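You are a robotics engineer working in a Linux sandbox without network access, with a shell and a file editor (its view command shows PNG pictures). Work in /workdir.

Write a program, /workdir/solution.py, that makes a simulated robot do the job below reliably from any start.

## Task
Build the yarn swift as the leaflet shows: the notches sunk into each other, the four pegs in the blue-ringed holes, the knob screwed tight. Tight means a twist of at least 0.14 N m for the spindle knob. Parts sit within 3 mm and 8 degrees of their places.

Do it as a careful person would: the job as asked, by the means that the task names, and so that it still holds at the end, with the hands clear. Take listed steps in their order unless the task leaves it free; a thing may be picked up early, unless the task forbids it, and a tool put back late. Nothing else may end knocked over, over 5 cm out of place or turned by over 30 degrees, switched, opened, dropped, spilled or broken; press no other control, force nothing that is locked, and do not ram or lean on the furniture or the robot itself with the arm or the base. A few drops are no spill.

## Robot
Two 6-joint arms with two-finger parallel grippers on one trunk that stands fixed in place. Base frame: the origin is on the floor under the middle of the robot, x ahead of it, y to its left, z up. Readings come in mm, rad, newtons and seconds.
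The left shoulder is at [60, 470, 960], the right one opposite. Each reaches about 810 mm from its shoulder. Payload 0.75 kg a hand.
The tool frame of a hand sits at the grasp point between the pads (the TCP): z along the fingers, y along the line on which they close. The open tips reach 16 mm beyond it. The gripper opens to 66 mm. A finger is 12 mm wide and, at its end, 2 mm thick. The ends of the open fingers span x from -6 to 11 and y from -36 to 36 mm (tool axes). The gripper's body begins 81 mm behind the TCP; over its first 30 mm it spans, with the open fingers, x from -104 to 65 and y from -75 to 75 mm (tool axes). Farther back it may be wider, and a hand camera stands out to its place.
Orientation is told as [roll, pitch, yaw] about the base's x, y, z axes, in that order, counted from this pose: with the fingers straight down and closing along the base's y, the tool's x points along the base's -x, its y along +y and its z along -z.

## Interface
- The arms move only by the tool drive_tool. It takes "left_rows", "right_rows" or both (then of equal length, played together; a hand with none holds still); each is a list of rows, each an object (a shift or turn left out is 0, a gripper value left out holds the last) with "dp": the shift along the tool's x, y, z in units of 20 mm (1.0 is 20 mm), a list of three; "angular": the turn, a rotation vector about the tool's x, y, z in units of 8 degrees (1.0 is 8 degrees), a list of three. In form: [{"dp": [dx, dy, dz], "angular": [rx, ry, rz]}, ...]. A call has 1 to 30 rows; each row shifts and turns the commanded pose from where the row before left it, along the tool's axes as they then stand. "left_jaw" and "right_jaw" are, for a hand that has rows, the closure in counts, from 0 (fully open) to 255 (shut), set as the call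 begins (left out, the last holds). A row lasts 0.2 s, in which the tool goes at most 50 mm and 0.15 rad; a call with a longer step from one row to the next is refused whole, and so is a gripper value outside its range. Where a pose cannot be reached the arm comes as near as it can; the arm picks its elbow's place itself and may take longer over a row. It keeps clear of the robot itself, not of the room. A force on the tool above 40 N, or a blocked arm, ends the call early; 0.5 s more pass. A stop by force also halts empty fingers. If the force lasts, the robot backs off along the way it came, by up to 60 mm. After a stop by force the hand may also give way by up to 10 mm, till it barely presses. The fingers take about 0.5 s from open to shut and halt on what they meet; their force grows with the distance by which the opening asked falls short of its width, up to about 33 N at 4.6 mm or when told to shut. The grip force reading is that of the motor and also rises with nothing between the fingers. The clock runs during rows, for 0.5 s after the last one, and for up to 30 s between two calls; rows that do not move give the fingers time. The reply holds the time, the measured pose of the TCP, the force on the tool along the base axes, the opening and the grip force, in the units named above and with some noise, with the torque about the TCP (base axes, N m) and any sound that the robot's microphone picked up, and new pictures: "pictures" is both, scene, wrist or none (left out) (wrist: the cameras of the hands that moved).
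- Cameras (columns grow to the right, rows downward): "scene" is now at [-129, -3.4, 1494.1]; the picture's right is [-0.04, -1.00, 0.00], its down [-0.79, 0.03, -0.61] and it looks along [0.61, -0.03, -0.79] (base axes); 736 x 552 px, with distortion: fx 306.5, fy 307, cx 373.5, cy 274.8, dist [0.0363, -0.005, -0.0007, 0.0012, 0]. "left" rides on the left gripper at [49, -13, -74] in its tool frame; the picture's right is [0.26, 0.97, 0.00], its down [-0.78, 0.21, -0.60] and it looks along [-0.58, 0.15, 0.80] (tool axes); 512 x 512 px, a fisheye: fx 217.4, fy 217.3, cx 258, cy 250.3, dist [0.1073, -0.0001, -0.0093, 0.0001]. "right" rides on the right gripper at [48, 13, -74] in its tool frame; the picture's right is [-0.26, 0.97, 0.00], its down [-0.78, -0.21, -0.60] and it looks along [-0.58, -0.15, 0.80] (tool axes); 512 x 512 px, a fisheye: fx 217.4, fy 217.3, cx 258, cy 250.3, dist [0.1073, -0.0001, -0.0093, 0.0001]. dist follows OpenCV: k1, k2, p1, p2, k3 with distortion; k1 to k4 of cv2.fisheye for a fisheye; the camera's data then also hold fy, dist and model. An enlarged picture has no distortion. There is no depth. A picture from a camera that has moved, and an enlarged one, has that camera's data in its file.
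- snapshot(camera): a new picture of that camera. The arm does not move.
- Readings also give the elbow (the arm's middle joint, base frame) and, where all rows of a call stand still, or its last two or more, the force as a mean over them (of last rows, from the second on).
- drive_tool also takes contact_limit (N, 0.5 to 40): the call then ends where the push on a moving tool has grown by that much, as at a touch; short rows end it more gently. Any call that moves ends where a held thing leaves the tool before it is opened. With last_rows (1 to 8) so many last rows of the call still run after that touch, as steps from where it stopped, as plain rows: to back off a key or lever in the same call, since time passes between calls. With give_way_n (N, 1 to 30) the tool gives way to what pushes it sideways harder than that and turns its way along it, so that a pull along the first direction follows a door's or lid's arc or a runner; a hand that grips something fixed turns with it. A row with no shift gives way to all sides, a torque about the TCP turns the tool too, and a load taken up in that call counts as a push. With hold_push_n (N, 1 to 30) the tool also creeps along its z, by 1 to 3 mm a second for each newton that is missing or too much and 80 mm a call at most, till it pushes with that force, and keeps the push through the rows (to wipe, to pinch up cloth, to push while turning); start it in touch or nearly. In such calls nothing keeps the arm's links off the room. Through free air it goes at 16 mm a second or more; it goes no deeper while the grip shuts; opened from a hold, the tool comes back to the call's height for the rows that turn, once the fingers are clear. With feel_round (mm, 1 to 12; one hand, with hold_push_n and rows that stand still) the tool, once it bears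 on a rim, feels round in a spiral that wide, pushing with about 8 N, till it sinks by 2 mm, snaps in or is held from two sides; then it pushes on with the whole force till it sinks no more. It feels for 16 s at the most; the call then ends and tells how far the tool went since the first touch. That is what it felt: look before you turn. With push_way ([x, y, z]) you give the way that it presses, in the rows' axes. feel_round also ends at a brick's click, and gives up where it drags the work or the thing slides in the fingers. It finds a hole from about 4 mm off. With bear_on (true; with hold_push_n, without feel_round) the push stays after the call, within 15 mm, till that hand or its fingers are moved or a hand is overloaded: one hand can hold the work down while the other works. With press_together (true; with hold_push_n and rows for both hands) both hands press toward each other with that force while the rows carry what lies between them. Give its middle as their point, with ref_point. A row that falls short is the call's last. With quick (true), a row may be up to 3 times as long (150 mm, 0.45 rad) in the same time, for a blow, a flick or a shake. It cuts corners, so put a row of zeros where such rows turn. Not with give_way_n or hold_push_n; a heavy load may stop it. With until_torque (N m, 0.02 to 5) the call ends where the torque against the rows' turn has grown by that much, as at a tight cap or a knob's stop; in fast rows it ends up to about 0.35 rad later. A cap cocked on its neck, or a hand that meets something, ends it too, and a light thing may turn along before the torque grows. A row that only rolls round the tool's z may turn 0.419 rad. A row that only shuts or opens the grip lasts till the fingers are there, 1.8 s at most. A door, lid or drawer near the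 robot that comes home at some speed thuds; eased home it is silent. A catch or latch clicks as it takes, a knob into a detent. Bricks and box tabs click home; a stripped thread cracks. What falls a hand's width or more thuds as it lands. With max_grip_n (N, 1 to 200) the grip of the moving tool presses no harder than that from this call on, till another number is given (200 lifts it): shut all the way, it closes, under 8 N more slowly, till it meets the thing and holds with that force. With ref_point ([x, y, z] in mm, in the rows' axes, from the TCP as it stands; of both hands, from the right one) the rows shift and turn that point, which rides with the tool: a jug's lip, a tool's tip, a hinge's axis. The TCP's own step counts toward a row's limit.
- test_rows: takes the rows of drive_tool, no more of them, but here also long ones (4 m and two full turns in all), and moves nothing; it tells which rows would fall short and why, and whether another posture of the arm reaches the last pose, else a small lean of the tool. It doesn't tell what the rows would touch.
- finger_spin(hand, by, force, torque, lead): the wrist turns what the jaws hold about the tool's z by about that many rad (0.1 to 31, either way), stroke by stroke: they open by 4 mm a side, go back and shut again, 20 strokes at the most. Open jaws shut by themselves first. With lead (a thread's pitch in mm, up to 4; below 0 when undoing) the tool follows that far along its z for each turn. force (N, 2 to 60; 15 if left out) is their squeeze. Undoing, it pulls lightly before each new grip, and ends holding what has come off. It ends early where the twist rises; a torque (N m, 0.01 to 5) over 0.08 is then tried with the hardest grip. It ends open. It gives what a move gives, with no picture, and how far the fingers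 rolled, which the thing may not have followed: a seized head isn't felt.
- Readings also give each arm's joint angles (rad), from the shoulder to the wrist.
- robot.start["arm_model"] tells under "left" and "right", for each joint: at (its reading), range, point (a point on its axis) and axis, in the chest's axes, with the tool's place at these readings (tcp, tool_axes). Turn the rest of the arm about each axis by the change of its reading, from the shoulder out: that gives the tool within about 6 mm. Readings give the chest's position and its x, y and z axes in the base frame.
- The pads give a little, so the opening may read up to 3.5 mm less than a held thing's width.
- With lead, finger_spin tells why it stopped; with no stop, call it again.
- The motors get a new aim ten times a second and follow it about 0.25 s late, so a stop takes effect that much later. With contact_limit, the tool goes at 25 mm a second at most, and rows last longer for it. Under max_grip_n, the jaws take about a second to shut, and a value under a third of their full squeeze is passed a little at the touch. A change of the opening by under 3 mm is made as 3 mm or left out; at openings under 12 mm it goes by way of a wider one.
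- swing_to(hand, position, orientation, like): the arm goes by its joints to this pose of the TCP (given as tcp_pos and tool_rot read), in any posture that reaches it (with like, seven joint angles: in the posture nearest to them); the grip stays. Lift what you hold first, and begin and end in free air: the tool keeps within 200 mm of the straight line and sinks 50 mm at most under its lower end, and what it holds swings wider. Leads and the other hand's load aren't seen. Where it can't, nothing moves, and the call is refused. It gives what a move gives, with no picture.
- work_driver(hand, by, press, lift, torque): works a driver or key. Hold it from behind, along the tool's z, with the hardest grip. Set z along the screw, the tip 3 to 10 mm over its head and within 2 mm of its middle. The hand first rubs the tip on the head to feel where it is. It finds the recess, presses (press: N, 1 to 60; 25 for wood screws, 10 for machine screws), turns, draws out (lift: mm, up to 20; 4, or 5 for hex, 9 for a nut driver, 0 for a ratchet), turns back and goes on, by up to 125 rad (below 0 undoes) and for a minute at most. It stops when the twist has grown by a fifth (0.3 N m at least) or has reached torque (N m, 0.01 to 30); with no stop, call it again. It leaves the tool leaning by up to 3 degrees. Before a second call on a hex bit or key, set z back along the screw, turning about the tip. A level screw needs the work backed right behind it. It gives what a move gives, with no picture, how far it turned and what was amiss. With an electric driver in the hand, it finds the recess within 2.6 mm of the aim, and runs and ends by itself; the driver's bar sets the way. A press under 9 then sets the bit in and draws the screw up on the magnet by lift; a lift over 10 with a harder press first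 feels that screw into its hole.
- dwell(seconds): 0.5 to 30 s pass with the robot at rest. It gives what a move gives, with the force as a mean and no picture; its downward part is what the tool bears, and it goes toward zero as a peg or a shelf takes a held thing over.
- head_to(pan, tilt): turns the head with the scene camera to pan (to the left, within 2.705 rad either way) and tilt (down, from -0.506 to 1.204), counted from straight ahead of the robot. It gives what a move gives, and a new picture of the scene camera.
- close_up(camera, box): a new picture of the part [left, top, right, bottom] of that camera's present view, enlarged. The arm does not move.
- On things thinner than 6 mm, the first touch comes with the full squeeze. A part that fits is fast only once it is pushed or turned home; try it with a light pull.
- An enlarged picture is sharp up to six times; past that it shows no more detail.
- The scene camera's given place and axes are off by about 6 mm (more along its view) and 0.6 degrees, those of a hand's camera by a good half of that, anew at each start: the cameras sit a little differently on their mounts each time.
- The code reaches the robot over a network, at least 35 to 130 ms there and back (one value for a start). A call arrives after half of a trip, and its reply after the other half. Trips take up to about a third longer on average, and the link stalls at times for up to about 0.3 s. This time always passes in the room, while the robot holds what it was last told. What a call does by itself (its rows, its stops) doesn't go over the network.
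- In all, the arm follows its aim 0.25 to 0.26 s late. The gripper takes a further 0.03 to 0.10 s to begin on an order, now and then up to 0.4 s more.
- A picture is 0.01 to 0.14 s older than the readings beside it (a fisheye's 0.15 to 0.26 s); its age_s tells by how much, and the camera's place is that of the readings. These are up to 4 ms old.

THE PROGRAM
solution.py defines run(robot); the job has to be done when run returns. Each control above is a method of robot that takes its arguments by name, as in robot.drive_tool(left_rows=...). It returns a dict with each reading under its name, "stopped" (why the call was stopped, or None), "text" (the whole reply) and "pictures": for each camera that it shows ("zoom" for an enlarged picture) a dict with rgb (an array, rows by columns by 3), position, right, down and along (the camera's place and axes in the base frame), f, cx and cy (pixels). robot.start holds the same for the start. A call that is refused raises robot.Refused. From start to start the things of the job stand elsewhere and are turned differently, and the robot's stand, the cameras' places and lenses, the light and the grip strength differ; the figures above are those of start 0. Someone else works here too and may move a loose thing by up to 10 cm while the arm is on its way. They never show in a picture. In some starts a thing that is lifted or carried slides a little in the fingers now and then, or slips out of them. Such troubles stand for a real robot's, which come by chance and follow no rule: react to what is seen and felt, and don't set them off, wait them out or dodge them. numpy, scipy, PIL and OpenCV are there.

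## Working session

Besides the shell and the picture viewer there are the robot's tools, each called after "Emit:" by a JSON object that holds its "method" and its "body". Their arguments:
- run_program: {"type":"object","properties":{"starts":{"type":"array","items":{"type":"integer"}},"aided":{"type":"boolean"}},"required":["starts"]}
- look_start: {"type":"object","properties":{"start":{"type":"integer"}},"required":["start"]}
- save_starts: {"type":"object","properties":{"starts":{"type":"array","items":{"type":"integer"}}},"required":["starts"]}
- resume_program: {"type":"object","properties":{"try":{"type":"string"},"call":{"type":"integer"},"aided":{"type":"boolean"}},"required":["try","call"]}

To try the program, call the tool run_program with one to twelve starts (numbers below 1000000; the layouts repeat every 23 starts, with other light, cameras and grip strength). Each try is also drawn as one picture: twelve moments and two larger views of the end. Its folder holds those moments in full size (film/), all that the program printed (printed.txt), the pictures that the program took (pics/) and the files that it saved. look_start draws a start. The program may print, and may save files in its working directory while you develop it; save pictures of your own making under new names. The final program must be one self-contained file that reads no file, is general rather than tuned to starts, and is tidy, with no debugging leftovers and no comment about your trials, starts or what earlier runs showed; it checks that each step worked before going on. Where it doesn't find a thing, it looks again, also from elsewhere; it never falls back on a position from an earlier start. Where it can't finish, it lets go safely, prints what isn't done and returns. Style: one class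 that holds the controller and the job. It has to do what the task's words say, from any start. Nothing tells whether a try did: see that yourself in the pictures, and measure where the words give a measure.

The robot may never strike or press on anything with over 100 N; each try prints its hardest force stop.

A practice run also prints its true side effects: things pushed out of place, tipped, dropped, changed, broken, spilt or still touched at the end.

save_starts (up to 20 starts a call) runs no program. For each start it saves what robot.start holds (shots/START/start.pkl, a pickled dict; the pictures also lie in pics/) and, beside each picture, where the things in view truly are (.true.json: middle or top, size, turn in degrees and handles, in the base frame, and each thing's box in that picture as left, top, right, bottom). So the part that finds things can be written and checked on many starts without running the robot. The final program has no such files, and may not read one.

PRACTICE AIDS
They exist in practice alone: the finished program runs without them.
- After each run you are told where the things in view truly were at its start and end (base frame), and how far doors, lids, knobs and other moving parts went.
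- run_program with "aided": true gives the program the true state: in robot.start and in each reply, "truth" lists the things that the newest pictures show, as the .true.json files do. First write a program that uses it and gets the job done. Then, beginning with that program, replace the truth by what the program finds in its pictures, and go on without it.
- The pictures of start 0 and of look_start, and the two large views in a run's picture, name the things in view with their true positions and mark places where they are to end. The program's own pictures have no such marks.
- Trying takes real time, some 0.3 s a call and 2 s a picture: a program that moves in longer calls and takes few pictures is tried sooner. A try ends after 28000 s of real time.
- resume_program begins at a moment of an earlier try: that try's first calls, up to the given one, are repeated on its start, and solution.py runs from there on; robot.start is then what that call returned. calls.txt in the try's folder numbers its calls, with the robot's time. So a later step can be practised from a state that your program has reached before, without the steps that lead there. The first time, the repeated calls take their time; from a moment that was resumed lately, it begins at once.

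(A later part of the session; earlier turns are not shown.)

```bash
cd /workdir && sed -n 1,330p src/e_job.py
```

```text
# ---------------------------------------------------------------- the job

STROKE = 1.5 * np.pi
TIGHT = 0.24

# Where to aim, try after try, when a part catches: x and y at a hole, the yaw in degrees at a notch.
PROBES = [(0, 0, 0), (0, 0, 0), (1.5, 0, 0.8), (-1.5, 0, -0.8), (0, 1.5, 0), (0, -1.5, 1.5), (0, 0, -1.5),
          (2, 2, 0.5), (-2, -2, -0.5), (-2, 2, 2.2), (2, -2, -2.2), (0, 0, 0)]


class Setback(Exception):
    """A step has not worked; it may be tried again after a new look at the table."""


class SwiftBuilder:
    """Keeps a model of the table true to the pictures, and moves the arms to build the swift."""

    def __init__(self, robot):
        self.robot = robot
        self.arms = [make_arm(robot.start, side) for side in SIDES]
        self.parts = kit()
        self.found, self.done = set(), []
        self.head = frame('head')
        self.stand = frame('stand', [box('unknown', -300, 182, -640, 640, 780, 837)])
        self.leaflet = frame('leaflet', [box('unknown', 0, 200, -205, 205, 0, 60),
                                         box('unknown', 15, 190, -205, 205, 60, 140),
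                                         box('unknown', 40, 160, -205, 205, 140, 270)])
        self.leaflet.pose = flat(2000, 0, TABLE)
        self.table = None
        self.note(robot.start)

    # ------------------------------------------------------------ moving

    def note(self, reply):
        for arm in self.arms:
            arm.joints, arm.gap = solve(arm, read_pose(reply, arm.side)), reply[arm.side + '_finger_gap']
            arm.hand.pose = true_pose(arm, arm.joints)
            for blade, sign in zip(arm.fingers, (1, -1)):
                blade.pose = rigid((0, sign * arm.gap / 2, 0))
        return reply

    def lead(self, arm, commands, gap=None, **options):
        """Sends the arm through these joint commands. Tells whether it was stopped."""
        poses = [chain(arm, arm.command)[0]]
        for command in commands:
            only_rolls = np.abs(command - arm.command)[:5].max() < 1e-9
            poses += between(poses[-1], chain(arm, command)[0], 45, 0.4 if only_rolls else 0.14)
            arm.command = command
        rows = rows_through(poses) + [{}] * (2 if gap is None else 4)
        if gap is not None:
            options[arm.side + '_jaw'] = int(np.clip((FULL_GAP - gap) * 255 / FULL_GAP, 0, 255))
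        for first in range(0, len(rows), 30):
            stopped = self.note(self.robot.drive_tool(**{arm.side + '_rows': rows[first:first + 30]}, **options))['stopped']
            if stopped:
                self.anchor(arm)
                break
        if arm.held and gap is None and arm.gap < width_of(arm.held) - 6:
            raise Setback(f'the {arm.held.name} has slipped out of the fingers')
        return bool(stopped)

    def anchor(self, arm):
        """Tells the arm by numbers to stay where it is, so that all later rows start from a known command."""
        arm.command = command_for(arm, arm.joints, 0)
        pose = chain(arm, arm.command)[0]
        angles = Rotation.from_matrix(pose[:3, :3] @ TOOL_DOWN).as_euler('xyz')
        self.note(self.robot.swing_to(hand=arm.side, position=pose[:3, 3].tolist(), orientation=angles.tolist()))
        arm.lag_doubt[:, 0, 0] += 0.005 ** 2

    def drive(self, arm, path, gap=None, free=True):
        """Leads the arm through these joint readings, allowing for its droop and its joints' friction."""
        before, last, way, commands = arm.joints, arm.joints, np.zeros(6), []
        for joints in path:
            moves = np.abs(joints - last) > 0.001
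            way, last = np.where(moves, np.sign(joints - last), way), np.where(moves, joints, last)
            commands.append(command_for(arm, joints, way))
        if self.lead(arm, commands, gap):
            raise Setback(f'the {arm.side} hand was stopped on its way')
        if free:
            learn_lags(arm, before, way)

    def move(self, arm, goal, step=15.0, free=True):
        """A straight move of the tool to a true pose; free tells that it is not meant to touch anything."""
        self.drive(arm, [readings_for(arm, pose) for pose in between(arm.hand.pose, goal, step)], free=free)

    def settle(self, arm, goal, point=PINCH, tolerance=1.0, tries=5):
        """Repeats a move till this point of the tool is where the goal puts it."""
        for _ in range(tries):
            miss = (carry(arm.hand.pose, point) - carry(goal, point)) * (1, 1, 0.5)
            if np.linalg.norm(miss) < tolerance and np.linalg.norm(turn_of(inverse(goal) @ arm.hand.pose)) < 0.02:
                break
            self.move(arm, goal)

    def set_gap(self, arm, gap):
        self.lead(arm, [], gap)

    def things(self, *but):
        """The parts whose places are known, without these and what they carry."""
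        return [part for name, part in self.parts.items()
                if name in self.found and not any(node is other for node in lineage(part) for other in but)]

    def clearance(self, arm, poses, gap, held=None):
        """How much room the whole arm and what it holds have at each of these tool poses."""
        balls = finger_balls(gap)
        if held is not None:
            load = part_balls(held)
            balls = np.vstack([balls, np.column_stack([carry(held.pose, load[:, :3]), load[:, 3]])])
        balls = np.hstack([spread_balls(poses, balls), arm_balls(arm, poses)])
        distance = room(balls, self.things(arm.hand) + [self.stand, self.leaflet])
        return np.minimum(np.minimum(distance, (balls[..., 2] - balls[..., 3]).min(1) - TABLE), self.apart(arm, balls))

    def apart(self, arm, balls):
        """How far each set of balls keeps from the other arm, less a margin."""
        other = self.other(arm)
        pose = other.hand.pose[None]
        theirs = np.hstack([arm_balls(other, pose), spread_balls(pose, finger_balls(other.gap)[8::2])])[0]
        least = np.full(balls.shape[:2], np.inf)
        for ball_ in theirs:
            least = np.minimum(least, np.linalg.norm(balls[..., :3] - ball_[:3], axis=2) - balls[..., 3] - ball_[3])
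        return least.min(1) - 10

    def other(self, arm):
        return self.arms[arm is self.arms[0]]

    def travel(self, arm, goal, gap=None):
        """Takes the tool to a pose in free air, by the lowest way that keeps clear of everything."""
        start, widest, best = arm.hand.pose, max(arm.gap, gap or 0), (-np.inf, None)
        low = min(start[2, 3], goal[2, 3])
        for height in low + np.array([0, 25, 50, 75, 100, 130, 160, 200, 250, 300]):
            raised = [moved(pose, max(height - pose[2, 3], 0) * UP) for pose in (start, goal)]
            ends = [np.clip(readings_for(arm, pose), arm.lowest, arm.highest) for pose in raised]
            path = [readings_for(arm, pose) for pose in between(start, raised[0], 20)]
            path += list(np.linspace(*ends, int(np.max(np.abs(ends[1] - ends[0]) / (0.05, 0.06, 0.09, 0.1, 0.1, 0.1))) + 2))
            path += [readings_for(arm, pose) for pose in between(raised[1], goal, 20)]
            path = np.clip(path, arm.lowest, arm.highest)
            poses = np.array([true_pose(arm, joints) for joints in path])
            distance = self.clearance(arm, poses, widest, arm.held)
            away = [np.linalg.norm(poses[:, :2, 3] - end[:2, 3], axis=1) + 150 * np.abs(path - q)[:, 3:].max(1)
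                    for end, q in zip((start, goal), ends)]
            wanted = np.minimum(np.minimum(distance[0] + 0.4 * away[0], distance[-1] + 0.4 * away[1]) - 4, 20)
            spare = np.min(distance - wanted)
            best = max(best, (spare, path), key=lambda option: option[0])
            if spare >= 0:
                break
        if best[0] < -12:
            raise Setback(f'there is no free way for the {arm.side} hand')
        self.drive(arm, best[1], gap)

    def park(self, arm):
        goal = tool_pose((230, SIDES[arm.side] * 660, 1000), SIDES[arm.side] * 45 * DEG)
        if np.linalg.norm(arm.hand.pose[:3, 3] - goal[:3, 3]) > 40:
            self.travel(arm, goal)

    # ------------------------------------------------------------ seeing

    def scenery(self):
        return self.things() + [self.stand, self.leaflet] + [node for arm in self.arms for node in arm.fingers + [arm.hand]]

    def play(self, part):
        """How far a part may have gone since it was last seen, as a covariance in its own axes."""
        if any(part is arm.held for arm in self.arms):
            return doubt_of(2, 2, 0.04, 0.04 if is_bar(part) else 0.001)
        if part.parent is None:
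            return doubt_of(2, 0.05, 0.001, 0.015 if is_bar(part) or part.name == 'block' else 0)
        return doubt_of(0.3, 0.2, 0.005, {'lower arm': 0.05, 'upper arm': 0.01, 'short foot': 0.01}.get(part.name, 0))

    def scene_picture(self):
        wide = self.note(self.robot.head_to(pan=0, tilt=0.9))['pictures']['scene']
        tiles = []
        for span in ((-780, -230), (-270, 270), (230, 780)):
            corners = [(x, y, z) for x, z in ((210, TABLE), (780, TABLE + 60)) for y in span]
            pixels = project(wide, carry(inverse(given_pose(wide)), corners))[0]
            edges = np.clip(np.r_[pixels.min(0), pixels.max(0)], 0, wide['rgb'].shape[1::-1] * 2)
            tiles.append(self.robot.close_up(camera='scene', box=edges.round().tolist())['pictures']['zoom'])
        if self.table is None:
            self.head.pose = given_pose(wide)
        return develop(stitch(tiles), self.head)

    def find_table(self, picture):
        """The table's outline and the place of the leaflet."""
        look, seen, green = plan_view(picture, TABLE)
        self.table = cv2.convexHull(GRID[largest(green)][:, :2].astype(np.float32))
        paper = seen & ~green & (likeness(look, 'nylon') > 0.3) & self.on_table(GRID) & (GRID[..., 0] > 450)
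        paper = largest(cv2.morphologyEx(paper.astype(np.uint8), cv2.MORPH_OPEN, np.ones((5, 5))))
        columns = np.flatnonzero(paper.any(0))
        if len(columns) * CELL < 200:
            return
        front = GRID[paper.argmax(0)[columns], columns]
        lines = [(slope, np.median(front[:, 0] - slope * front[:, 1])) for slope in np.arange(-0.7, 0.7, 0.01)]
        slope, x = min(lines, key=lambda line: np.minimum(np.abs(front[:, 0] - np.polyval(line, front[:, 1])), 10).sum())
        y = np.mean(np.percentile(front[np.abs(front[:, 0] - x - slope * front[:, 1]) < 8, 1], (0, 100)))
        self.leaflet.pose = flat(x + slope * y, y, TABLE, -np.arctan(slope))

    def on_table(self, points, margin=0.0):
        corners = self.table[:, 0].astype(float)
        inward = unit(np.roll(corners, -1, 0) - corners)[:, ::-1] * (-1, 1)
        return (np.asarray(points)[..., :2] @ inward.T - (inward * corners).sum(1)).min(-1) > margin

    def detect(self, picture, part, anywhere=False):
        """Looks for a part that lies loose on the table, and takes its place into the model."""
        self.found.discard(part.name)
        others = self.scenery()
        low, high = part.low, part.high
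        height = TABLE + min(high[2], 24) / 2
        look, seen, _ = plan_view(picture, height)
        chance = likeness(look, list(LOOKS)[part.solids[0].material]) * seen
        chance *= anywhere or self.on_table(GRID, -10)
        eye, cells = world(picture['camera'])[:3, 3], chance > 0.1
        chance[cells] *= trace(others, eye, unit(GRID[cells] + height * UP - eye))[2] < 0
        part.parent, best = None, (0.0, part.pose)
        for score, place in patches(chance, high[0] - low[0], high[1] - low[1], 3):
            for yaw in (0, np.pi) if part.name == 'long foot' else (0,):
                part.pose = place @ flat(0, 0, TABLE, yaw) @ rigid((-(low[0] + high[0]) / 2, 0, 0))
                along = 45 if is_bar(part) else 9
                search(picture, others + [part], part, spread(part.pose, (along, 3), (9, 3), 0, 0, 0,
                                                              (0.05, 0.025) if high[0] > 50 else 0))
                match = self.match(picture, others + [part], part, doubt_of(6, 0, 0, 0.05 * (high[0] > 50)))
                if match > 0.6:
                    best = max(best, (match + score, part.pose), key=lambda option: option[0])
        part.pose = best[1]
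        if best[0]:
            self.found.add(part.name)
        return best[0] > 0

    @staticmethod
    def match(picture, bodies, part, doubt, reaches=(6, 3, 2)):
        """Fits one part to a picture and tells what share of its borders is there."""
        expected, found = fit([picture], bodies, [(part, doubt)], reaches)[0][part.name]
        return found / max(expected, 15)

    def survey(self):
        """Finds every part with the scene camera."""
        for arm in self.arms:
            self.anchor(arm)
            self.park(arm)
        picture = self.scene_picture()
        self.find_table(picture)
        for name in ('block', 'long foot', 'upper arm', 'lower arm', 'short foot', 'spacer', 'washer', 'knob'):
            if self.detect(picture, self.parts[name]) and name == 'block':
                self.find_sticks(picture)
        free = [(part, doubt_of(8, 0, 0, 0.03 * (part.high[0] > 50))) for part in self.things() if part.parent is None]
        fit([picture], self.scenery(), [(self.head, doubt_of(5, 7, 0.01, 0.01))] + free, (4, 2, 2))
        return picture

    def find_sticks(self, picture):
        """Finds which holes of the block hold the pegs and the post."""
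        block, sticks = self.parts['block'], [part for part in self.parts.values() if is_stick(part)]
        holes = [flat(k * BLOCK_PITCH, 0, 8) for k in range(-2, 3)]
        back = inverse(world(picture['camera']))
        shafts = np.array([carry(block.pose @ hole, np.outer(np.arange(30, 90, 5), UP)) for hole in holes])
        look = looks_of(sample(picture['balanced'], project(picture, carry(back, shafts))[0]))
        red = likeness(look, 'red').mean(1).argmax()
        for stick, hole in zip(sticks, [holes.pop(red)] + holes):
            stick.parent, stick.pose = block, hole
            self.found.add(stick.name)

    def snapshot(self, arm):
        return develop(self.robot.snapshot(camera=arm.side)['pictures'][arm.side], arm.camera)

    def look(self, arm, loose=(), picture=None, reaches=(14, 7, 3, 2)):
        """Fits the hand and the parts to a picture of its camera and learns the arm's errors from it.

        loose holds (part, covariance) for parts that may have moved more than usual.
        Returns, per part, the share of its borders that were found."""
        picture = picture or self.snapshot(arm)
        keep = np.r_[np.ones(24), np.full(6, error_terms(arm, arm.joints)[4])]
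        arm.errors, arm.seen_at = arm.errors * keep.reshape(5, 6), arm.joints
        arm.doubt = arm.doubt * np.outer(keep, keep) + np.diag((1.03 - keep ** 2) * (np.arange(30) >= 24)
                                                              * ERROR_SIGMAS.ravel() ** 2)
        arm.hand.pose = expected = true_pose(arm, arm.joints)
        slopes, bodies = error_slopes(arm), self.scenery()
        doubt = slopes @ arm.doubt @ slopes.T
        wider = {part.name: covariance for part, covariance in loose}
        free = [(arm.hand, doubt)] + [(part, wider.get(part.name, self.play(part))) for part in self.things()]
        priors = [arm.hold if node is arm.held else node.pose for node, _ in free]
        if np.trace(doubt[3:, 3:]) > 0.03 ** 2:
            turns = spread(np.eye(4), 0, 0, 0, (0.18, 0.02), (0.18, 0.02), (0.15, 0.03))
            search(picture, bodies, arm.hand, [expected @ arm.camera.pose @ turn @ inverse(arm.camera.pose)
                                               for turn in turns], 4)
        tally, covariance = fit([picture], bodies, free, reaches, priors)
        shares = {name: found / max(count, 10) for name, (count, found) in tally.items()}
        count, found = sum(tally[part.name] for part in self.things(arm.hand))
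        for (node, _), prior in zip(free[1:], priors[1:]):
            if shares[node.name] < 0.4 and not any(child.parent is node for child in self.things()):
                node.pose = prior
        if found > 0.5 * count + 10:
            gain = arm.doubt @ slopes.T @ np.linalg.inv(doubt)
            arm.errors = arm.errors + (gain @ twist_of(inverse(expected) @ arm.hand.pose)).reshape(5, 6)
            arm.doubt = arm.doubt - gain @ (doubt - covariance[:6, :6]) @ gain.T
        else:
            for (node, _), prior in zip(free, priors):
                if not any(arm.hand is above for above in lineage(node)):
                    node.pose = prior
        arm.hand.pose = true_pose(arm, arm.joints)
        return shares

    def calibrate(self, arm):
        """Learns how the camera sits on the hand, from the fingers, and how the arm errs, from the parts."""
        sign, mount = SIDES[arm.side], doubt_of(4, 4, 0.005, 0.005)
        for x, y, heading, lean in ((430, 330, -20, 0), (400, 140, -100, 0), (480, 250, -20, 25), (400, 430, 70, 0)):
            self.travel(arm, tool_pose((x, sign * y, 940), sign * heading * DEG, lean * DEG), FULL_GAP)
            picture, before = self.snapshot(arm), arm.camera.pose
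            if np.trace(mount) > 9:
                search(picture, arm.fingers, arm.camera,
                       [moved(arm.mount, shift) for shift in itertools.product(np.arange(-12, 13, 1.5), repeat=3)])
            tally, covariance = fit([picture], arm.fingers, [(arm.camera, mount)], (5, 3, 2), [before])
            if tally['finger'][1] > 0.6 * tally['finger'][0]:
                mount = covariance
            else:
                arm.camera.pose = before
            self.look(arm, picture=picture)

    # ------------------------------------------------------------ planning

    def effort(self, arm, poses, part, gap):
        """How awkward and how cramped each tool pose is while the hand takes or leaves this part."""
        _, first, copies = np.unique(poses.round(3).reshape(-1, 16) + 0.0, return_index=True, return_inverse=True, axis=0)
        poses = poses[first]
        cost = strain(arm, poses)
        rows = np.flatnonzero(np.isfinite(cost))
        if len(rows):
            bodies = self.things(part, arm.hand) + [self.stand, self.leaflet]
            hand = arm_balls(arm, poses[rows])
            distance = np.minimum(room(hand, bodies), (hand[..., 2] - hand[..., 3]).min(1) - TABLE)
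            cost[rows] += crowding(distance - 3, 20)
            cost[rows] += crowding(room(spread_balls(poses[rows], finger_balls(gap)), bodies, 10) + 1.5, 10)
        return cost[copies.ravel()]

    def plan(self, part, seat, to_mount=False):
```

```bash
cd /workdir && sed -n 331,620p src/e_job.py; cat dev/exp.py dev/x2.py dev/x3.py dev/mk.sh
```

```text
        """The best hand and grip for taking a part to a seat, with the turn of the seat that suits."""
        best, turns = SimpleNamespace(cost=np.inf), turns_of(part)
        for arm in self.arms:
            grips, cost = grips_of(part, to_mount)
            poses = world(part) @ grips
            cost = cost + self.effort(arm, poses, part, width_of(part) + 9)
            cost += crowding(room(arm_balls(arm, poses), [part]), 10)
            grips, cost = grips[np.isfinite(cost)], cost[np.isfinite(cost)]
            if not len(grips):
                continue
            poses = (seat @ turns @ grips[:, None]).reshape(-1, 4, 4)
            if to_mount:
                poses = moved(poses, self.drop_of(part) * UP)
            total = cost[:, None] + self.effort(arm, poses, part, width_of(part) + 6).reshape(len(grips), -1)
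            g, t = np.unravel_index(total.argmin(), total.shape)
            if total[g, t] < best.cost:
                best = SimpleNamespace(cost=total[g, t], arm=arm, grip=grips[g], turn=turns[t])
        return best

    @staticmethod
    def drop_of(part):
        """How high above its seat the fingers have to leave a part, for the bar that crosses under them."""
        return {'short foot': 14.0, 'upper arm': 12.0, 'knob': 7.0}.get(part.name, 0.0)

    def in_the_way(self, part, sites):
        """For each place of the long foot, whether this part would hinder the work there."""
        clear = room(spread_balls(sites, FEET[:14] if part.name == 'short foot' else FEET), [part])
        if part.name in ('upper arm', 'washer', 'knob'):
            clear = np.minimum(clear, room(spread_balls(sites, SHADE), [part], 60) - (0 if is_bar(part) else 28))
        return clear < (14 if is_bar(part) else 24)

    def choose_site(self):
        """Where the long foot should lie: on the table, in reach of both hands, with little to clear away."""
        foot, block = self.parts['long foot'], self.parts['block']
        sites = flats(np.arange(320, 480, 12), np.arange(-130, 131, 20), np.arange(24) * 15 * DEG)
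        sites = np.concatenate([[foot.pose], sites])
        cost = np.r_[0, np.full(len(sites) - 1, 2.0)]
        far = np.array([np.linalg.norm(sites[:, :2, 3] - arm.shoulder[:2] - arm.errors[2, :2], axis=1) for arm in self.arms])
        cost += np.minimum((np.maximum(far - 535, 0) / 36) ** 2, 8).sum(0) + 20 * (far.min(0) > 580)
        feet, crown = spread_balls(sites, FEET), spread_balls(sites, CROWN)
        cost += 1.5 * (~self.on_table(feet, 18)).sum(1) + 20 * (~self.on_table(feet, -15)).any(1)
        cost += crowding(room(crown, [self.stand], 60) - 12, 40)
        fixed = [part for part in self.things() if block in lineage(part)] + [self.leaflet]
        cost += crowding(room(feet, fixed, 60) - 12, 40) + crowding(room(crown, fixed, 100) - 25, 70)
        hole = sites[:, :2, 3] + POST_RADIUS * sites[:, :2, 0]
        nearest = min(self.arms, key=lambda arm: np.linalg.norm(world(block)[:2, 3] - arm.shoulder[:2]))
        cost += (np.maximum(np.linalg.norm(hole - nearest.shoulder[:2], axis=1) - 560, 0) / 50) ** 2
        cost += (np.maximum(290 - hole[:, 0], 0) / 30) ** 2
        for part in self.things(foot, block):
            cost += self.in_the_way(part, sites) * (3.0 if is_bar(part) else 2.0)
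        options = []
        for k in np.argsort(cost)[:400]:
            if options and cost[k] > min(options)[0]:
                break
            aside = {part.name for part in self.things(foot, block) if self.in_the_way(part, sites[[k]])[0]}
            self.found -= aside
            options.append((cost[k] + (k and min(self.plan(foot, sites[k]).cost / 2, 6)), k))
            self.found |= aside
        return sites[min(options)[1]]

    def choose_spot(self, part, site, seat, to_mount):
        """A free spot on the table for a part, clear of the site, from which it can go on to its seat."""
        spots = flats(np.arange(270, 600, 22), np.arange(-594, 600, 22), np.arange(12) * 15 * DEG if is_bar(part) else [0])
        if part.name == 'long foot':
            spots = np.concatenate([spots, spots @ flat(0, 0, 0, np.pi)])
        balls = spread_balls(spots, part_balls(part))
        keep = self.on_table(balls, 25).all(1) & (balls[..., 0].min(1) > 250)
        spots, balls = spots[keep], balls[keep]
        cost = crowding(room(balls, self.things(part) + [self.leaflet], 60) - 20, 35)
        if part.name != 'long foot':
            swift = frame('swift', [rod('unknown', 165 if part.name not in ('short foot', 'spacer') else 125, 0, 20),
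                                    box('unknown', 0, 200, -18, 18, 0, 20)])
            swift.pose = site
            cost += crowding(room(balls, [swift], 60) - 15, 30)
        far = [np.linalg.norm(spots[:, :2, 3] - arm.shoulder[:2], axis=1) for arm in self.arms]
        start, parent, best = part.pose, part.parent, SimpleNamespace(cost=np.inf)
        cost += np.linalg.norm(spots[:, :2, 3] - world(part)[:2, 3], axis=1) / 400
        for reach in (np.min(far, 0), np.max(far, 0) - 60):
            ranking = cost + (np.maximum(reach - 520, 0) / 45) ** 2
            for _ in range(7):
                k = ranking.argmin()
                if not np.isfinite(ranking[k]):
                    break
                alike = np.linalg.norm(spots[:, :2, 3] - spots[k, :2, 3], axis=1) < 70
                ranking[alike & (np.abs(spots[:, :2, 0] @ spots[k, :2, 0]) > 0.9)] = np.inf
                option = self.plan(part, spots[k])
                if option.cost + cost[k] < best.cost:
                    part.pose, part.parent = spots[k], None
                    option.cost += cost[k] + min(self.plan(part, seat, to_mount).cost, 12)
                    part.pose, part.parent = start, parent
                    if option.cost < best.cost:
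                        best, best.spot = option, spots[k] @ option.turn
        return best

    # ------------------------------------------------------------ handling

    def take(self, arm, part, grip):
        """Takes a part by this grip, lifts it and sees that it is held."""
        self.park(self.other(arm))
        width, others = width_of(part), self.things(part) + [self.stand, self.leaflet]
        pose = (world(part) @ grip)[None]
        gap = max(width + np.array([9, 13, 18, 24]), key=lambda gap: min(
            room(spread_balls(pose, finger_balls(gap)), others)[0], (gap - width) / 2))
        rise = (20 if is_bar(part) else part.high[2]) - carry(grip, (2.5, 0, 16))[2]
        self.travel(arm, moved(world(part) @ grip, (rise + 25) * UP), gap)
        root = lineage(part)[-1]
        for height in (rise + 6, 0):
            if self.look(arm, [(root, doubt_of(5, 0.05, 0.001, 0.04 * (root.high[0] > 50)))])[part.name] < 0.5:
                raise Setback(f'the {part.name} is not where it was')
            goal = moved(world(part) @ grip, height * UP)
            self.move(arm, goal, step=8)
            self.settle(arm, goal, tolerance=1.3, tries=3)
        self.set_gap(arm, 0)
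        if not width - 5 < arm.gap < width + 2:
            raise Setback(f'the fingers missed the {part.name}')
        attach(part, arm.hand)
        part.pose[1, 3] -= carry(part.pose, carry(grip, PINCH))[1]
        arm.held, arm.hold = part, part.pose
        self.move(arm, moved(arm.hand.pose, (30 if is_stick(part) else 20) * UP), step=8)
        self.look(arm)

    def release(self, arm, part, parent):
        self.set_gap(arm, width_of(part) + 12)
        attach(part, parent)
        arm.held = None

    def carry_to(self, part, plan, spot):
        """Takes a part and sets it down on the table."""
        arm = plan.arm
        self.take(arm, part, plan.grip)
        self.travel(arm, moved(spot, 22 * UP) @ inverse(part.pose))
        self.look(arm)
        self.move(arm, moved(spot, 6 * UP) @ inverse(part.pose), step=8)
        self.move(arm, moved(spot, -1.5 * UP) @ inverse(part.pose), step=4, free=False)
        self.release(arm, part, None)
        part.pose = flat(*part.pose[:2, 3], TABLE, yaw_of(part.pose))
        self.move(arm, moved(arm.hand.pose, 45 * UP))
        self.look(arm, [(part, doubt_of(4, 0.05, 0.001, 0.04 * is_bar(part)))])

    def lay_long_foot(self):
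        foot, block = self.parts['long foot'], self.parts['block']
        site = self.choose_site()
        for part in self.things(foot, block):
            if self.in_the_way(part, site[None])[0]:
                seat = site @ SEATS['lower arm'][1] @ SEATS[part.name][1] if part.name == 'upper arm' else site @ SEATS[part.name][1]
                plan = self.choose_spot(part, site, moved(seat, 0 * UP), True)
                self.carry_to(part, plan, plan.spot)
        if np.abs(site - foot.pose).max() > 8 or abs(wrap(yaw_of(site) - yaw_of(foot.pose))) > 0.05:
            plan = self.plan(foot, site)
            if plan.cost > 12:
                plan = self.choose_spot(foot, site, site, False)
                self.carry_to(foot, plan, plan.spot)
                plan = self.plan(foot, site)
            self.carry_to(foot, plan, site)

    def fetch(self, part, seat):
        """Takes a part in a grip that suits its seat, by way of a spot on the table if need be."""
        for arm in self.arms:
            if arm.held is part:
                return arm
        plan = self.plan(part, seat, True)
        if plan.cost > 9 and not is_stick(part):
            detour = self.choose_spot(part, self.parts['long foot'].pose, seat, True)
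            if detour.cost < plan.cost:
                self.carry_to(part, detour, detour.spot)
                plan = self.plan(part, seat, True)
        if not np.isfinite(plan.cost):
            raise Setback(f'no hand can take the {part.name} to its place')
        self.take(plan.arm, part, plan.grip)
        return plan.arm

    def best_turn(self, arm, seat):
        """Which of the held part's equal turns suits the arm best at this seat."""
        part = arm.held
        turns = turns_of(part)
        poses = moved(seat @ turns @ inverse(part.pose), (self.drop_of(part) + 3) * UP)
        cost = np.minimum(self.effort(arm, poses, part, arm.gap + 6), 50) + np.minimum(strain(arm, poses), 500)
        if part.name == 'knob':
            cost = np.abs(solve(arm, poses)[:, 5] + STROKE / 2)
        return turns[cost.argmin()]

    def lower(self, arm, parent, seat, entry):
        """Lowers the held part over the spindle or into its hole, backing off and aiming anew where it catches."""
        part, foot, end = arm.held, self.parts['long foot'], self.drop_of(arm.held)
        offset = np.eye(4)

        def goal(height):
            return world(parent) @ moved(seat @ offset, height * UP) @ inverse(part.pose)

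        def now():
            return inverse(world(parent) @ seat) @ world(part)

        self.travel(arm, goal(entry + 20))
        height = entry
        for attempt, (x, y, yaw) in enumerate(PROBES):
            self.look_at(arm, foot)
            if height < entry - 15:
                offset = flat(*now()[:2, 3], 0, yaw * DEG)
            else:
                offset = flat(x, y, 0) if height > entry - 5 else flat(x / 2, y / 2, 0)
            self.move(arm, goal(height + 4), step=5)
            if not attempt:
                self.look(arm)
            self.settle(arm, goal(height + 4), carry(part.pose, (0, 0, 0)), 0.9, 3)
            height = now()[2, 3]
            while height > end + 3:
                start, target = height, max(height - (9 if height > entry - 16 else 14), end - 2)
                self.move(arm, goal(target), step=4, free=False)
                height = now()[2, 3]
                if height > start - 0.35 * (start - target) and height > end + 3:
                    break
            else:
                return
            self.move(arm, moved(arm.hand.pose, 6 * UP), free=False)
        raise Setback(f'the {part.name} does not go down')

    def look_at(self, arm, part):
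        """A look that has to show this part, which may have been pushed a little."""
        root = lineage(part)[-1]
        if self.look(arm, [(root, doubt_of(4, 0.05, 0.001, 0.03 * (root.high[0] > 50)))])[part.name] < 0.45:
            raise Setback(f'the {part.name} is not where it was')

    def press_home(self, arm, part, seat):
        """Presses a notched bar down with the fingertips on both sides of the spindle; tells how high it stays."""
        tips = np.array([(-2.3, 0, 16.2), (8.1, 0, 16.2)])
        top = (world(part.parent) @ seat)[2, 3] + part.top

        def above():
            return carry(arm.hand.pose, tips)[:, 2].min() - top

        self.move(arm, moved(arm.hand.pose, (part.top + 8 - above()) * UP))
        self.set_gap(arm, 19)
        place = arm.hand.pose
        place = moved(place, -above() * UP)
        for _ in range(4):
            height = above()
            self.move(arm, moved(place, max(height - 16, -7) * UP), step=5, free=False)
            if above() < 2 or above() > height - 2:
                break
        return above()

    def stroke(self, arm, hub, angle, pace, press=0.0, **options):
        """Rolls the wrist to this angle, pressing down meanwhile as if the hand had to go press mm deeper."""
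        low, high = (command_for(arm, readings_for(arm, moved(hub, -depth * UP)), 0)[:5] for depth in (press, 0))
        rolls = np.linspace(arm.command[5], angle, int(abs(angle - arm.command[5]) / pace) + 2)
        return self.lead(arm, [np.r_[low, roll] for roll in rolls] + [np.r_[high, angle]], **options)

    def screw_tight(self, arm):
        """Turns the knob down till it is tight. The hand's push keeps the swift from turning along."""
        knob, foot, hub, snug = self.parts['knob'], self.parts['long foot'], arm.hand.pose, 0.11
        for _ in range(30):
            if self.stroke(arm, hub, STROKE / 2, 0.25, 12, until_torque=snug):
                if self.stroke(arm, hub, min(arm.joints[5] + 0.6, STROKE / 2 + 0.45), 0.04, 22, until_torque=TIGHT):
                    return
                snug = min(snug + 0.02, 0.17)
            self.release(arm, knob, foot)
            self.stroke(arm, hub, -STROKE / 2, 0.38)
            self.settle(arm, hub, np.zeros(3), 2.0, 3)
            self.set_gap(arm, 0)
            if arm.gap < 25:
                raise Setback('the fingers missed the knob')
        raise Setback('the knob does not get tight')

    def mount(self, name):
        """One step of the leaflet: brings a part to its seat and sees that it sits there."""
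        part, (parent, seat, entry) = self.parts[name], SEATS[name]
        parent = self.parts[parent]
        if name.startswith('peg'):
            self.choose_peg(part, world(parent) @ seat)
        arm = self.fetch(part, world(parent) @ seat)
        seat = seat @ self.best_turn(arm, world(parent) @ seat)
        self.lower(arm, parent, seat, entry)
        if name == 'knob':
            self.screw_tight(arm)
        self.release(arm, part, parent)
        part.pose = seat
        if name in ('short foot', 'upper arm') and self.press_home(arm, part, seat) > 2.5:
            raise Setback(f'the notch of the {name} has not sunk')
        self.move(arm, moved(arm.hand.pose, 45 * UP))
        self.look_at(arm, part)
        part.pose = flat(*seat[:3, 3], yaw_of(part.pose if name == 'lower arm' else seat))
        self.done.append(name)

    def choose_peg(self, part, seat):
        """Lets that peg bear this name which is easiest to take to the seat."""
        pegs = [peg for peg in self.things() if peg.name.startswith('peg') and peg.name not in self.done]
        if not any(arm.held for arm in self.arms):
            easiest = min(pegs, key=lambda peg: self.plan(peg, seat, True).cost)
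            part.pose, part.parent, easiest.pose, easiest.parent = easiest.pose, easiest.parent, part.pose, part.parent


import pickle, time, os
from PIL import Image
np.set_printoptions(precision=2, suppress=True, linewidth=220)
def overlay(pic,bodies,s=1.5,reach=2):
    e=expected_edges(pic,bodies,narrow=8); off,cl=measure_edges(pic,e,reach)
    im=cv2.resize(pic['rgb'],None,fx=s,fy=s,interpolation=cv2.INTER_CUBIC).copy()
    for p,o,c in zip(e.pixels,off,cl):
        col=(0,255,255) if c>0.2 and abs(o)<1.3 else ((255,0,255) if c>0.2 else (255,0,0))
        cv2.circle(im,tuple(int(round(v)) for v in (p+0.5)*s-0.5),1,col,-1)
    return im
def F(v,n=1): return '['+' '.join(f'{x:.{n}f}' for x in v)+']'
def six(T): return F(twist_of(T)*[1,1,1,57.3,57.3,57.3])
class Spy:
    def __init__(s,robot): s.r=robot; s.n=0; s.start=robot.start; s.Refused=robot.Refused; s.truth=None; s.last=robot.start
    def __getattr__(s,name):
        def call(**k):
            s.n+=1; r=getattr(s.r,name)(**k)
            if r.get('truth'): s.truth=r['truth']
            if 'left_tcp_pos' in r: s.last=r
            if r.get('stopped') or 'sound' in r.get('text','').lower() or 'heard' in r.get('text','').lower(): log('  !',name,[l[:90] for l in r['text'].split('\n') if not l.startswith(('left_','right_','chest','head','t:','left j','right j'))],'M',r.get('right_moment'),r.get('left_moment'))
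            return r
        return call
LAG=[]; OUT=None; SPY=None
def log(*a): print(f'[{SPY.n}]',*a,file=OUT,flush=True)
class Dev(SwiftBuilder):
    def look(s,arm,loose=(),picture=None,**k):
        picture=picture or s.snapshot(arm); before=arm.hand.pose; P={p.name:p.pose for p in s.things()}; t=time.time()
        r=super().look(arm,loose,picture,**k)
        names=[p.name for p,_ in loose]+([arm.held.name] if arm.held else [])
        log('look',arm.side,'hand',six(inverse(before)@arm.hand.pose),*[f'| {n} {r[n]:.2f} {six(inverse(P[n])@s.parts[n].pose)}' for n in dict.fromkeys(names)],'' if names else {n:round(float(v),2) for n,v in r.items() if v>0})
        Image.fromarray(overlay(picture,s.scenery())).save(f'o{SPY.n:03d}.jpg',quality=90)
        return r
    def state(s,arm,tag,goal=None):
        r=SPY.last; h=arm.side
        log(tag,'' if goal is None else F(np.r_[arm.hand.pose[:3,3]-goal[:3,3],turn_of(arm.hand.pose@inverse(goal))*57.3]),'F',F(r[h+'_wrist_force'],0),'gap',arm.gap)
    def move(s,arm,goal,**k):
        r=super().move(arm,goal,**k); s.state(arm,'  move',goal); return r
    def travel(s,arm,goal,gap=None):
        super().travel(arm,goal,gap); s.state(arm,'travel',goal)
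    def set_gap(s,arm,gap):
        r=super().set_gap(arm,gap); s.state(arm,'  gap'); return r
    def take(s,arm,part,grip):
        log('TAKE',part.name,arm.side,'at',F(carry(grip,PINCH),0),'z',F(grip[:3,2],2),'cpu',round(time.process_time()))
        super().take(arm,part,grip)
    def stroke(s,arm,*a,**k):
        r=super().stroke(arm,*a,**k); log('  stroke',a[1:],'q6',round(arm.joints[5],2),'tcp',F((inverse(world(s.parts['long foot']))@arm.hand.pose)[:3,3]),'M',SPY.last[arm.side+'_moment'][2],'F',SPY.last[arm.side+'_wrist_force'][2]); return r
    def press_home(s,*a):
        r=super().press_home(*a); log('PRESSED',round(r,1)); return r
    def release(s,arm,part,parent):
        if parent and arm.held: log('RELEASE',part.name,six(inverse(world(parent)@SEATS[part.name][1])@world(part)))
        super().release(arm,part,parent)
    def choose_site(s):
        t=time.process_time(); r=super().choose_site(); log('SITE',six(r),'from',six(s.parts['long foot'].pose),round(time.process_time()-t,1)); return r
    def choose_spot(s,part,*a):
        t=time.process_time(); r=super().choose_spot(part,*a); log('SPOT',part.name,r.cost,six(r.spot) if r.cost<1e9 else '',round(time.process_time()-t,1)); return r
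    def zoom(s,point,size=60):
        w=s.robot.snapshot(camera='scene')['pictures']['scene']; u,v=project(w,carry(inverse(s.head.pose),[point]))[0][0]
        z=s.robot.close_up(camera='scene',box=[u-size,v-size*.75,u+size,v+size*.75])['pictures']['zoom']
        Image.fromarray(z['rgb']).save(f'z{SPY.n:03d}.jpg',quality=92)
def begin(robot):
    global OUT,SPY
    OUT=open('out.txt','w'); SPY=Spy(robot); return Dev(SPY)
def keep(b,name):
    pickle.dump({k:v for k,v in b.__dict__.items() if k!='robot'},open(name+'.pkl','wb')); log('STATE',name)
def resume(robot,path,n=0):
    global OUT,SPY
    OUT=open('out.txt','w'); SPY=Spy(robot); SPY.n=n; b=Dev.__new__(Dev); b.__dict__.update(pickle.load(open('/workdir/runs/'+path,'rb'))); b.robot=SPY
    for name,new in kit().items():
        old=b.parts[name]; old.__dict__.update({k:v for k,v in new.__dict__.items() if k not in('pose','parent')})
    for arm in b.arms: arm.__dict__.setdefault('hold',None)
    b.__dict__.setdefault('done',[])
    for node in b.scenery():
        if not hasattr(node,'top'): node.top=-np.inf
    return b
def brief(r): return [l for l in r['text'].split('\n') if not l.startswith(('left_','right_','chest','head'))]
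def mount(b,name,end=None,release=True):
    part=b.parts[name]; parent,seat,entry=SEATS[name]; parent=b.parts[parent]
    p=b.fetch(part,world(parent)@seat); arm=p.arm; seat=seat@p.turn
    rel=lambda t:log('REL',t,six(inverse(world(parent)@seat)@world(part)))
    b.lower(arm,parent,seat,entry,b.drop_of(part) if end is None else end); b.look(arm); rel('low')
    if not release: return arm
    b.release(arm,parent); part.pose=seat
    b.move(arm,moved(arm.hand.pose,45*UP)); b.look(arm,[(part,doubt_of(1,5,.03,.03*is_bar(part)))]); rel('left')
    part.pose=flat(*seat[:3,3],yaw_of(part.pose))
    return arm
def start(b):
    pic=b.survey(); log('survey',time.process_time())
    for arm in b.arms: b.calibrate(arm); b.park(arm)
    b.stand.pose=rigid(np.mean([arm.errors[2,:3] for arm in b.arms],0))
def keep(b,name):
    pickle.dump({k:v for k,v in b.__dict__.items() if k!='robot'},open(name+'.pkl','wb')); log('STATE',name)
def run(robot):
    b=begin(robot); start(b); P=b.parts; foot=P['long foot']
    b.lay_long_foot()
    for n in list(SEATS)[:5]: mount(b,n)
    keep(b,'washer')
    arm=mount(b,'knob',9,False)
    keep(b,'knob')
    b.zoom(world(foot)[:3,3]+70*UP,45)
def run(robot):
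    b=resume(robot,'015_start24/washer.pkl',178); P=b.parts
    b.mount('knob'); keep(b,'pegs')
    b.mount('peg 1'); b.mount('peg 2')
#!/bin/bash
cd /workdir; cat src/[a-z]_*.py "$@" > solution.py; python -c "import ast;ast.parse(open('solution.py').read())"
```

```bash
cd /workdir && ls runs | tail -12; grep -v "look\|move" runs/019*/out.txt | cut -c1-200 | head -70
```

```text
012_start3
013_start1
014_start1
015_start24
015_start25
016_start24
017_start24
018_start24
019_start24
020_start24
021_start24
022_start24
[194] first knob ([377.0, 9.0, 836.0], 14.0) foot -166.0 tcp [-1.0 2.5 106.1] q6 2.811 M 0.02 F [-2 -5 11] 30.4
[197] back knob ([376.0, 8.0, 836.0], 14.0) foot -166.0 tcp [0.3 -0.2 106.2] q6 -2.378 M 0.05 F [-1 -2 0] 44.5
[199] fwd knob ([378.0, 8.0, 836.0], 105.0) foot -166.0 tcp [0.7 3.1 104.1] q6 2.316 M 0.08 F [-4 -7 10] 30.8
[201]   back knob ([377.0, 8.0, 835.0], 105.0) foot -166.0 tcp [1.3 -0.3 105.8] q6 -2.377 M -0.01 F [1 1 -1] 43.7
[203] fwd knob ([380.0, 7.0, 835.0], -163.0) foot -167.0 tcp [2.4 4.1 103.6] q6 2.309 M 0.02 F [-5 -9 11] 30.8
[206] fwd knob ([379.0, 7.0, 834.0], -71.0) foot -167.0 tcp [1.5 3.4 104.2] q6 2.312 M 0.02 F [-2 -4 9] 30.8
[209] fwd knob ([380.0, 8.0, 833.0], 23.0) foot -167.0 tcp [1.5 4.8 107.5] q6 2.311 M 0.05 F [-2 -4 14] 30.4
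[211]   back knob ([378.0, 7.0, 833.0], 23.0) foot -167.0 tcp [2.3 0.2 107.0] q6 -2.381 M -0.03 F [-0 -2 0] 44.5
[213] fwd knob ([381.0, 8.0, 833.0], 115.0) foot -167.0 tcp [3.1 5.1 104.6] q6 2.308 M 0.03 F [-1 -5 12] 30.4
[216] fwd knob ([381.0, 8.0, 832.0], -155.0) foot -167.0 tcp [3.6 5.3 105.7] q6 2.31 M 0.04 F [-4 -7 14] 30.4
[219] fwd knob ([381.0, 9.0, 831.0], -64.0) foot -168.0 tcp [4.8 6.1 104.6] q6 2.306 M 0.02 F [-4 -7 12] 30.4
[221]   back knob ([379.0, 8.0, 831.0], -64.0) foot -168.0 tcp [1.7 0.2 106.0] q6 -2.389 M -0.01 F [-0 -0 -1] 44.5
[222]   ! drive_tool stopped in row 23 (right hand): the torque grew by the amount asked; the commanded pose is now the measured one ["right joints allow a turn about the tool's z of: [1.222, -4.712]"
[223] fwd knob ([379.0, 8.0, 830.0], 61.0) foot -168.0 tcp [3.8 6.2 103.8] q6 1.693 M -0.1 F [2 2 4] 30.4
[225] more knob ([379.0, 8.0, 830.0], 60.0) foot -168.0 tcp [3.8 6.0 103.7] q6 1.711 M 0.12 F [0 -0 4] 30.4
[227] more knob ([379.0, 8.0, 830.0], 57.0) foot -168.0 tcp [3.8 5.9 103.7] q6 1.76 M 0.14 F [-3 -3 1] 30.4
[229] more knob ([379.0, 8.0, 830.0], 54.0) foot -169.0 tcp [4.0 5.4 103.8] q6 1.822 M 0.06 F [-5 -7 0] 30.4
[231] more knob ([380.0, 8.0, 830.0], 51.0) foot -172.0 tcp [3.7 6.0 103.8] q6 1.87 M 0.03 F [-2 -3 -0] 30.4
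[233] more knob ([380.0, 9.0, 830.0], 49.0) foot -175.0 tcp [3.2 6.2 103.8] q6 1.916 M 0.13 F [2 3 1] 30.4
[235] more knob ([380.0, 9.0, 830.0], 47.0) foot -176.0 tcp [3.0 6.0 103.9] q6 1.952 M 0.18 F [1 1 0] 30.4
[237] more knob ([380.0, 9.0, 830.0], 43.0) foot -176.0 tcp [2.9 5.9 103.9] q6 2.007 M 0.21 F [-2 -3 2] 30.4
[239] more knob ([380.0, 9.0, 830.0], 41.0) foot -176.0 tcp [2.9 5.8 103.9] q6 2.05 M 0.19 F [-0 -0 2] 30.4
[241] more knob ([380.0, 9.0, 830.0], 38.0) foot -176.0 tcp [2.9 5.8 103.9] q6 2.098 M 0.24 F [0 -0 2] 30.4
[243] more knob ([380.0, 10.0, 830.0], 36.0) foot -177.0 tcp [2.8 5.7 103.9] q6 2.146 M 0.25 F [-2 0 1] 30.4
[245] more knob ([380.0, 10.0, 830.0], 33.0) foot -179.0 tcp [2.7 5.7 103.9] q6 2.195 M 0.26 F [-1 -1 -0] 30.4
[247] more knob ([380.0, 10.0, 830.0], 29.0) foot 178.0 tcp [3.0 5.4 103.8] q6 2.268 M 0.06 F [-3 -1 -0] 30.4
```

```bash
cd /workdir && grep -v "look\|move" runs/022*/out.txt | cut -c1-220 | head -70; ls runs/019* runs/022*
```

```text
[178] TAKE knob right at [-1 0 12] z [0.00 0.00 -1.00] cpu 0
[179] travel [0.9 -0.9 -0.7 0.2 0.1 -0.6] F [4 2 -2] gap 54.5
[184]   gap  F [-2 -1 -0] gap 30.1
[188] travel [-3.1 3.1 2.5 -0.1 -0.1 -0.0] F [-4 -6 -1] gap 30.4
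[193]   ! drive_tool ['stopped in row 4 (right hand): the torque grew by the amount asked; the commanded pose is '] M [0.12, 0.09, -0.04] [0.04, -0.1, -0.03]
[194]   stroke (2.356194490192345, 0.25, 12) q6 -2.28 tcp [-1.4 1.8 104.5] M -0.04 F 0.7
[195]   stroke (np.float64(-1.6846442888017537), 0.04, 22) q6 -1.69 tcp [1.6 -1.4 106.7] M 0.0 F -5.5
[195] RELEASE knob [1.1 -2.1 8.2 -0.1 -0.0 -129.9]
[196]   gap  F [0 1 -0] gap 42.5
[197]   stroke (-2.356194490192345, 0.38) q6 -2.36 tcp [1.1 -0.3 107.8] M 0.0 F -1.2
[199]   gap  F [-5 -6 -0] gap 30.2
[200]   ! drive_tool ['stopped in row 3 (right hand): the torque grew by the amount asked; the commanded pose is '] M [0.26, 0.0, -0.01] [0.02, -0.04, 0.0]
[201]   stroke (2.356194490192345, 0.25, 12) q6 -2.35 tcp [-2.0 2.8 108.5] M 0.02 F -3.7
[202]   stroke (np.float64(-1.7525426210310804), 0.04, 22) q6 -1.75 tcp [0.8 1.5 107.7] M 0.01 F -4.2
[203]   gap  F [-3 -4 -1] gap 42.5
[204]   stroke (-2.356194490192345, 0.38) q6 -2.35 tcp [-1.1 1.4 110.4] M 0.0 F 0.3
[206]   gap  F [-2 -2 3] gap 30.6
[207]   ! drive_tool ['stopped in row 3 (right hand): the torque grew by the amount asked; the commanded pose is '] M [0.25, 0.06, -0.01] [0.03, -0.09, -0.01]
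[208]   stroke (2.356194490192345, 0.25, 12) q6 -2.37 tcp [-3.1 3.9 107.4] M -0.02 F -1.4
[209]   stroke (np.float64(-1.7748711976815326), 0.04, 22) q6 -1.77 tcp [-0.2 1.2 108.5] M -0.01 F -4.0
[210]   gap  F [-4 -4 -0] gap 42.5
[211]   stroke (-2.356194490192345, 0.38) q6 -2.35 tcp [-3.1 2.8 113.4] M -0.01 F 0.6
[213]   gap  F [-2 -0 8] gap 30.4
[214]   ! drive_tool ['stopped in row 3 (right hand): the torque grew by the amount asked; the commanded pose is '] M [0.11, -0.07, -0.03] [0.01, -0.07, 0.0]
[215]   stroke (2.356194490192345, 0.25, 12) q6 -2.33 tcp [-1.1 1.4 105.9] M 0.03 F -3.3
[216]   stroke (np.float64(-1.734819876200079), 0.04, 22) q6 -1.74 tcp [0.3 -0.7 107.4] M 0.0 F -5.8
[217]   gap  F [-3 -4 -0] gap 42.5
[218]   stroke (-2.356194490192345, 0.38) q6 -2.36 tcp [-0.4 0.3 107.7] M 0.03 F -1.3
[220]   gap  F [-4 -5 -0] gap 30.2
[221]   ! drive_tool ['stopped in row 3 (right hand): the torque grew by the amount asked; the commanded pose is '] M [0.06, -0.03, -0.03] [0.03, -0.07, 0.01]
[222]   stroke (2.356194490192345, 0.25, 12) q6 -2.33 tcp [-2.5 2.9 107.4] M 0.05 F -3.4
[223]   stroke (np.float64(-1.7291146806578523), 0.04, 22) q6 -1.73 tcp [-1.0 2.7 106.7] M 0.03 F 0.2
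[224]   gap  F [-3 -4 -0] gap 42.5
[225]   stroke (-2.356194490192345, 0.38) q6 -2.35 tcp [-0.4 1.8 110.3] M 0.0 F 0.1
[227]   gap  F [1 0 8] gap 30.4
[228]   ! drive_tool ['stopped in row 4 (right hand): the torque grew by the amount asked; the commanded pose is '] M [0.09, -0.01, -0.02] [-0.01, -0.05, -0.01]
[229]   stroke (2.356194490192345, 0.25, 12) q6 -2.19 tcp [-1.2 1.1 105.6] M 0.0 F -5.1
[230]   stroke (np.float64(-1.5890230116505415), 0.04, 22) q6 -1.59 tcp [0.7 -0.9 106.7] M 0.02 F -5.6
[231]   gap  F [-2 -4 -0] gap 42.5
[232]   stroke (-2.356194490192345, 0.38) q6 -2.36 tcp [-1.0 1.2 110.5] M -0.01 F 0.3
[234]   gap  F [-3 -4 2] gap 30.4
[235]   ! drive_tool ['stopped in row 3 (right hand): the torque grew by the amount asked; the commanded pose is '] M [0.08, 0.09, -0.03] [0.04, -0.06, 0.0]
[236]   stroke (2.356194490192345, 0.25, 12) q6 -2.31 tcp [-1.8 1.7 104.0] M -0.02 F -4.2
[237]   stroke (np.float64(-1.7093323226796402), 0.04, 22) q6 -1.71 tcp [1.7 -1.4 104.7] M 0.02 F -4.5
[238]   gap  F [-1 -1 -1] gap 42.3
[239]   stroke (-2.356194490192345, 0.38) q6 -2.35 tcp [1.0 -0.8 106.5] M 0.03 F -0.8
[241]   gap  F [-3 -4 -1] gap 29.7
[242]   ! drive_tool ['stopped in row 3 (right hand): the torque grew by the amount asked; the commanded pose is '] M [0.18, 0.02, -0.04] [0.04, -0.03, 0.01]
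[243]   stroke (2.356194490192345, 0.25, 12) q6 -2.17 tcp [-1.3 2.1 107.4] M 0.0 F -3.1
[244]   stroke (np.float64(-1.5740827338720678), 0.04, 22) q6 -1.57 tcp [1.2 1.0 108.1] M -0.03 F -5.5
[245]   gap  F [-3 -5 -1] gap 42.3
[246]   stroke (-2.356194490192345, 0.38) q6 -2.35 tcp [-0.9 1.6 109.4] M 0.0 F -0.6
[248]   gap  F [-0 -1 0] gap 29.7
[249]   ! drive_tool ['stopped in row 3 (right hand): the torque grew by the amount asked; the commanded pose is '] M [0.23, -0.06, -0.08] [0.02, -0.07, 0.02]
[250]   stroke (2.356194490192345, 0.25, 12) q6 -2.21 tcp [-0.6 1.9 106.1] M -0.01 F -3.4
[251]   stroke (np.float64(-1.612288653010605), 0.04, 22) q6 -1.61 tcp [2.2 0.2 106.9] M 0.0 F -6.1
[252]   gap  F [-4 -6 -1] gap 42.5
[253]   stroke (-2.356194490192345, 0.38) q6 -2.35 tcp [-0.1 1.9 111.5] M 0.01 F -0.2
[255]   gap  F [0 0 3] gap 29.9
[256]   ! drive_tool ['stopped in row 5 (right hand): the torque grew by the amount asked; the commanded pose is '] M [-0.34, 0.24, -0.01] [0.03, -0.1, 0.03]
[257]   stroke (2.356194490192345, 0.25, 12) q6 -1.64 tcp [-1.5 2.2 107.9] M -0.01 F 1.3
[258]   stroke (np.float64(-1.042021641619625), 0.04, 22) q6 -1.04 tcp [0.0 -0.1 108.3] M -0.01 F -5.2
[259]   gap  F [-4 -4 -0] gap 42.7
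[260]   stroke (-2.356194490192345, 0.38) q6 -2.35 tcp [-1.4 2.5 112.3] M -0.01 F -0.3
[262]   gap  F [-1 1 4] gap 30.2
[263]   ! drive_tool ['stopped in row 3 (right hand): the torque grew by the amount asked; the commanded pose is '] M [0.21, -0.13, -0.06] [0.07, -0.08, 0.0]
[264]   stroke (2.356194490192345, 0.25, 12) q6 -2.32 tcp [-0.7 0.4 105.4] M -0.02 F 2.8
[265]   stroke (np.float64(-1.716577682100056), 0.04, 22) q6 -1.72 tcp [2.1 -0.6 106.0] M -0.01 F -5.8
[266]   gap  F [-0 -2 -0] gap 42.3
[267]   stroke (-2.356194490192345, 0.38) q6 -2.36 tcp [2.2 0.3 106.3] M -0.01 F -0.9
runs/019_start24:
calls.txt
film
film.png
out.txt
pics
printed.txt
solution.py

runs/022_start24:
calls.txt
film
film.png
o180.jpg
o182.jpg
o186.jpg
o189.jpg
o191.jpg
out.txt
pics
printed.txt
solution.py
```

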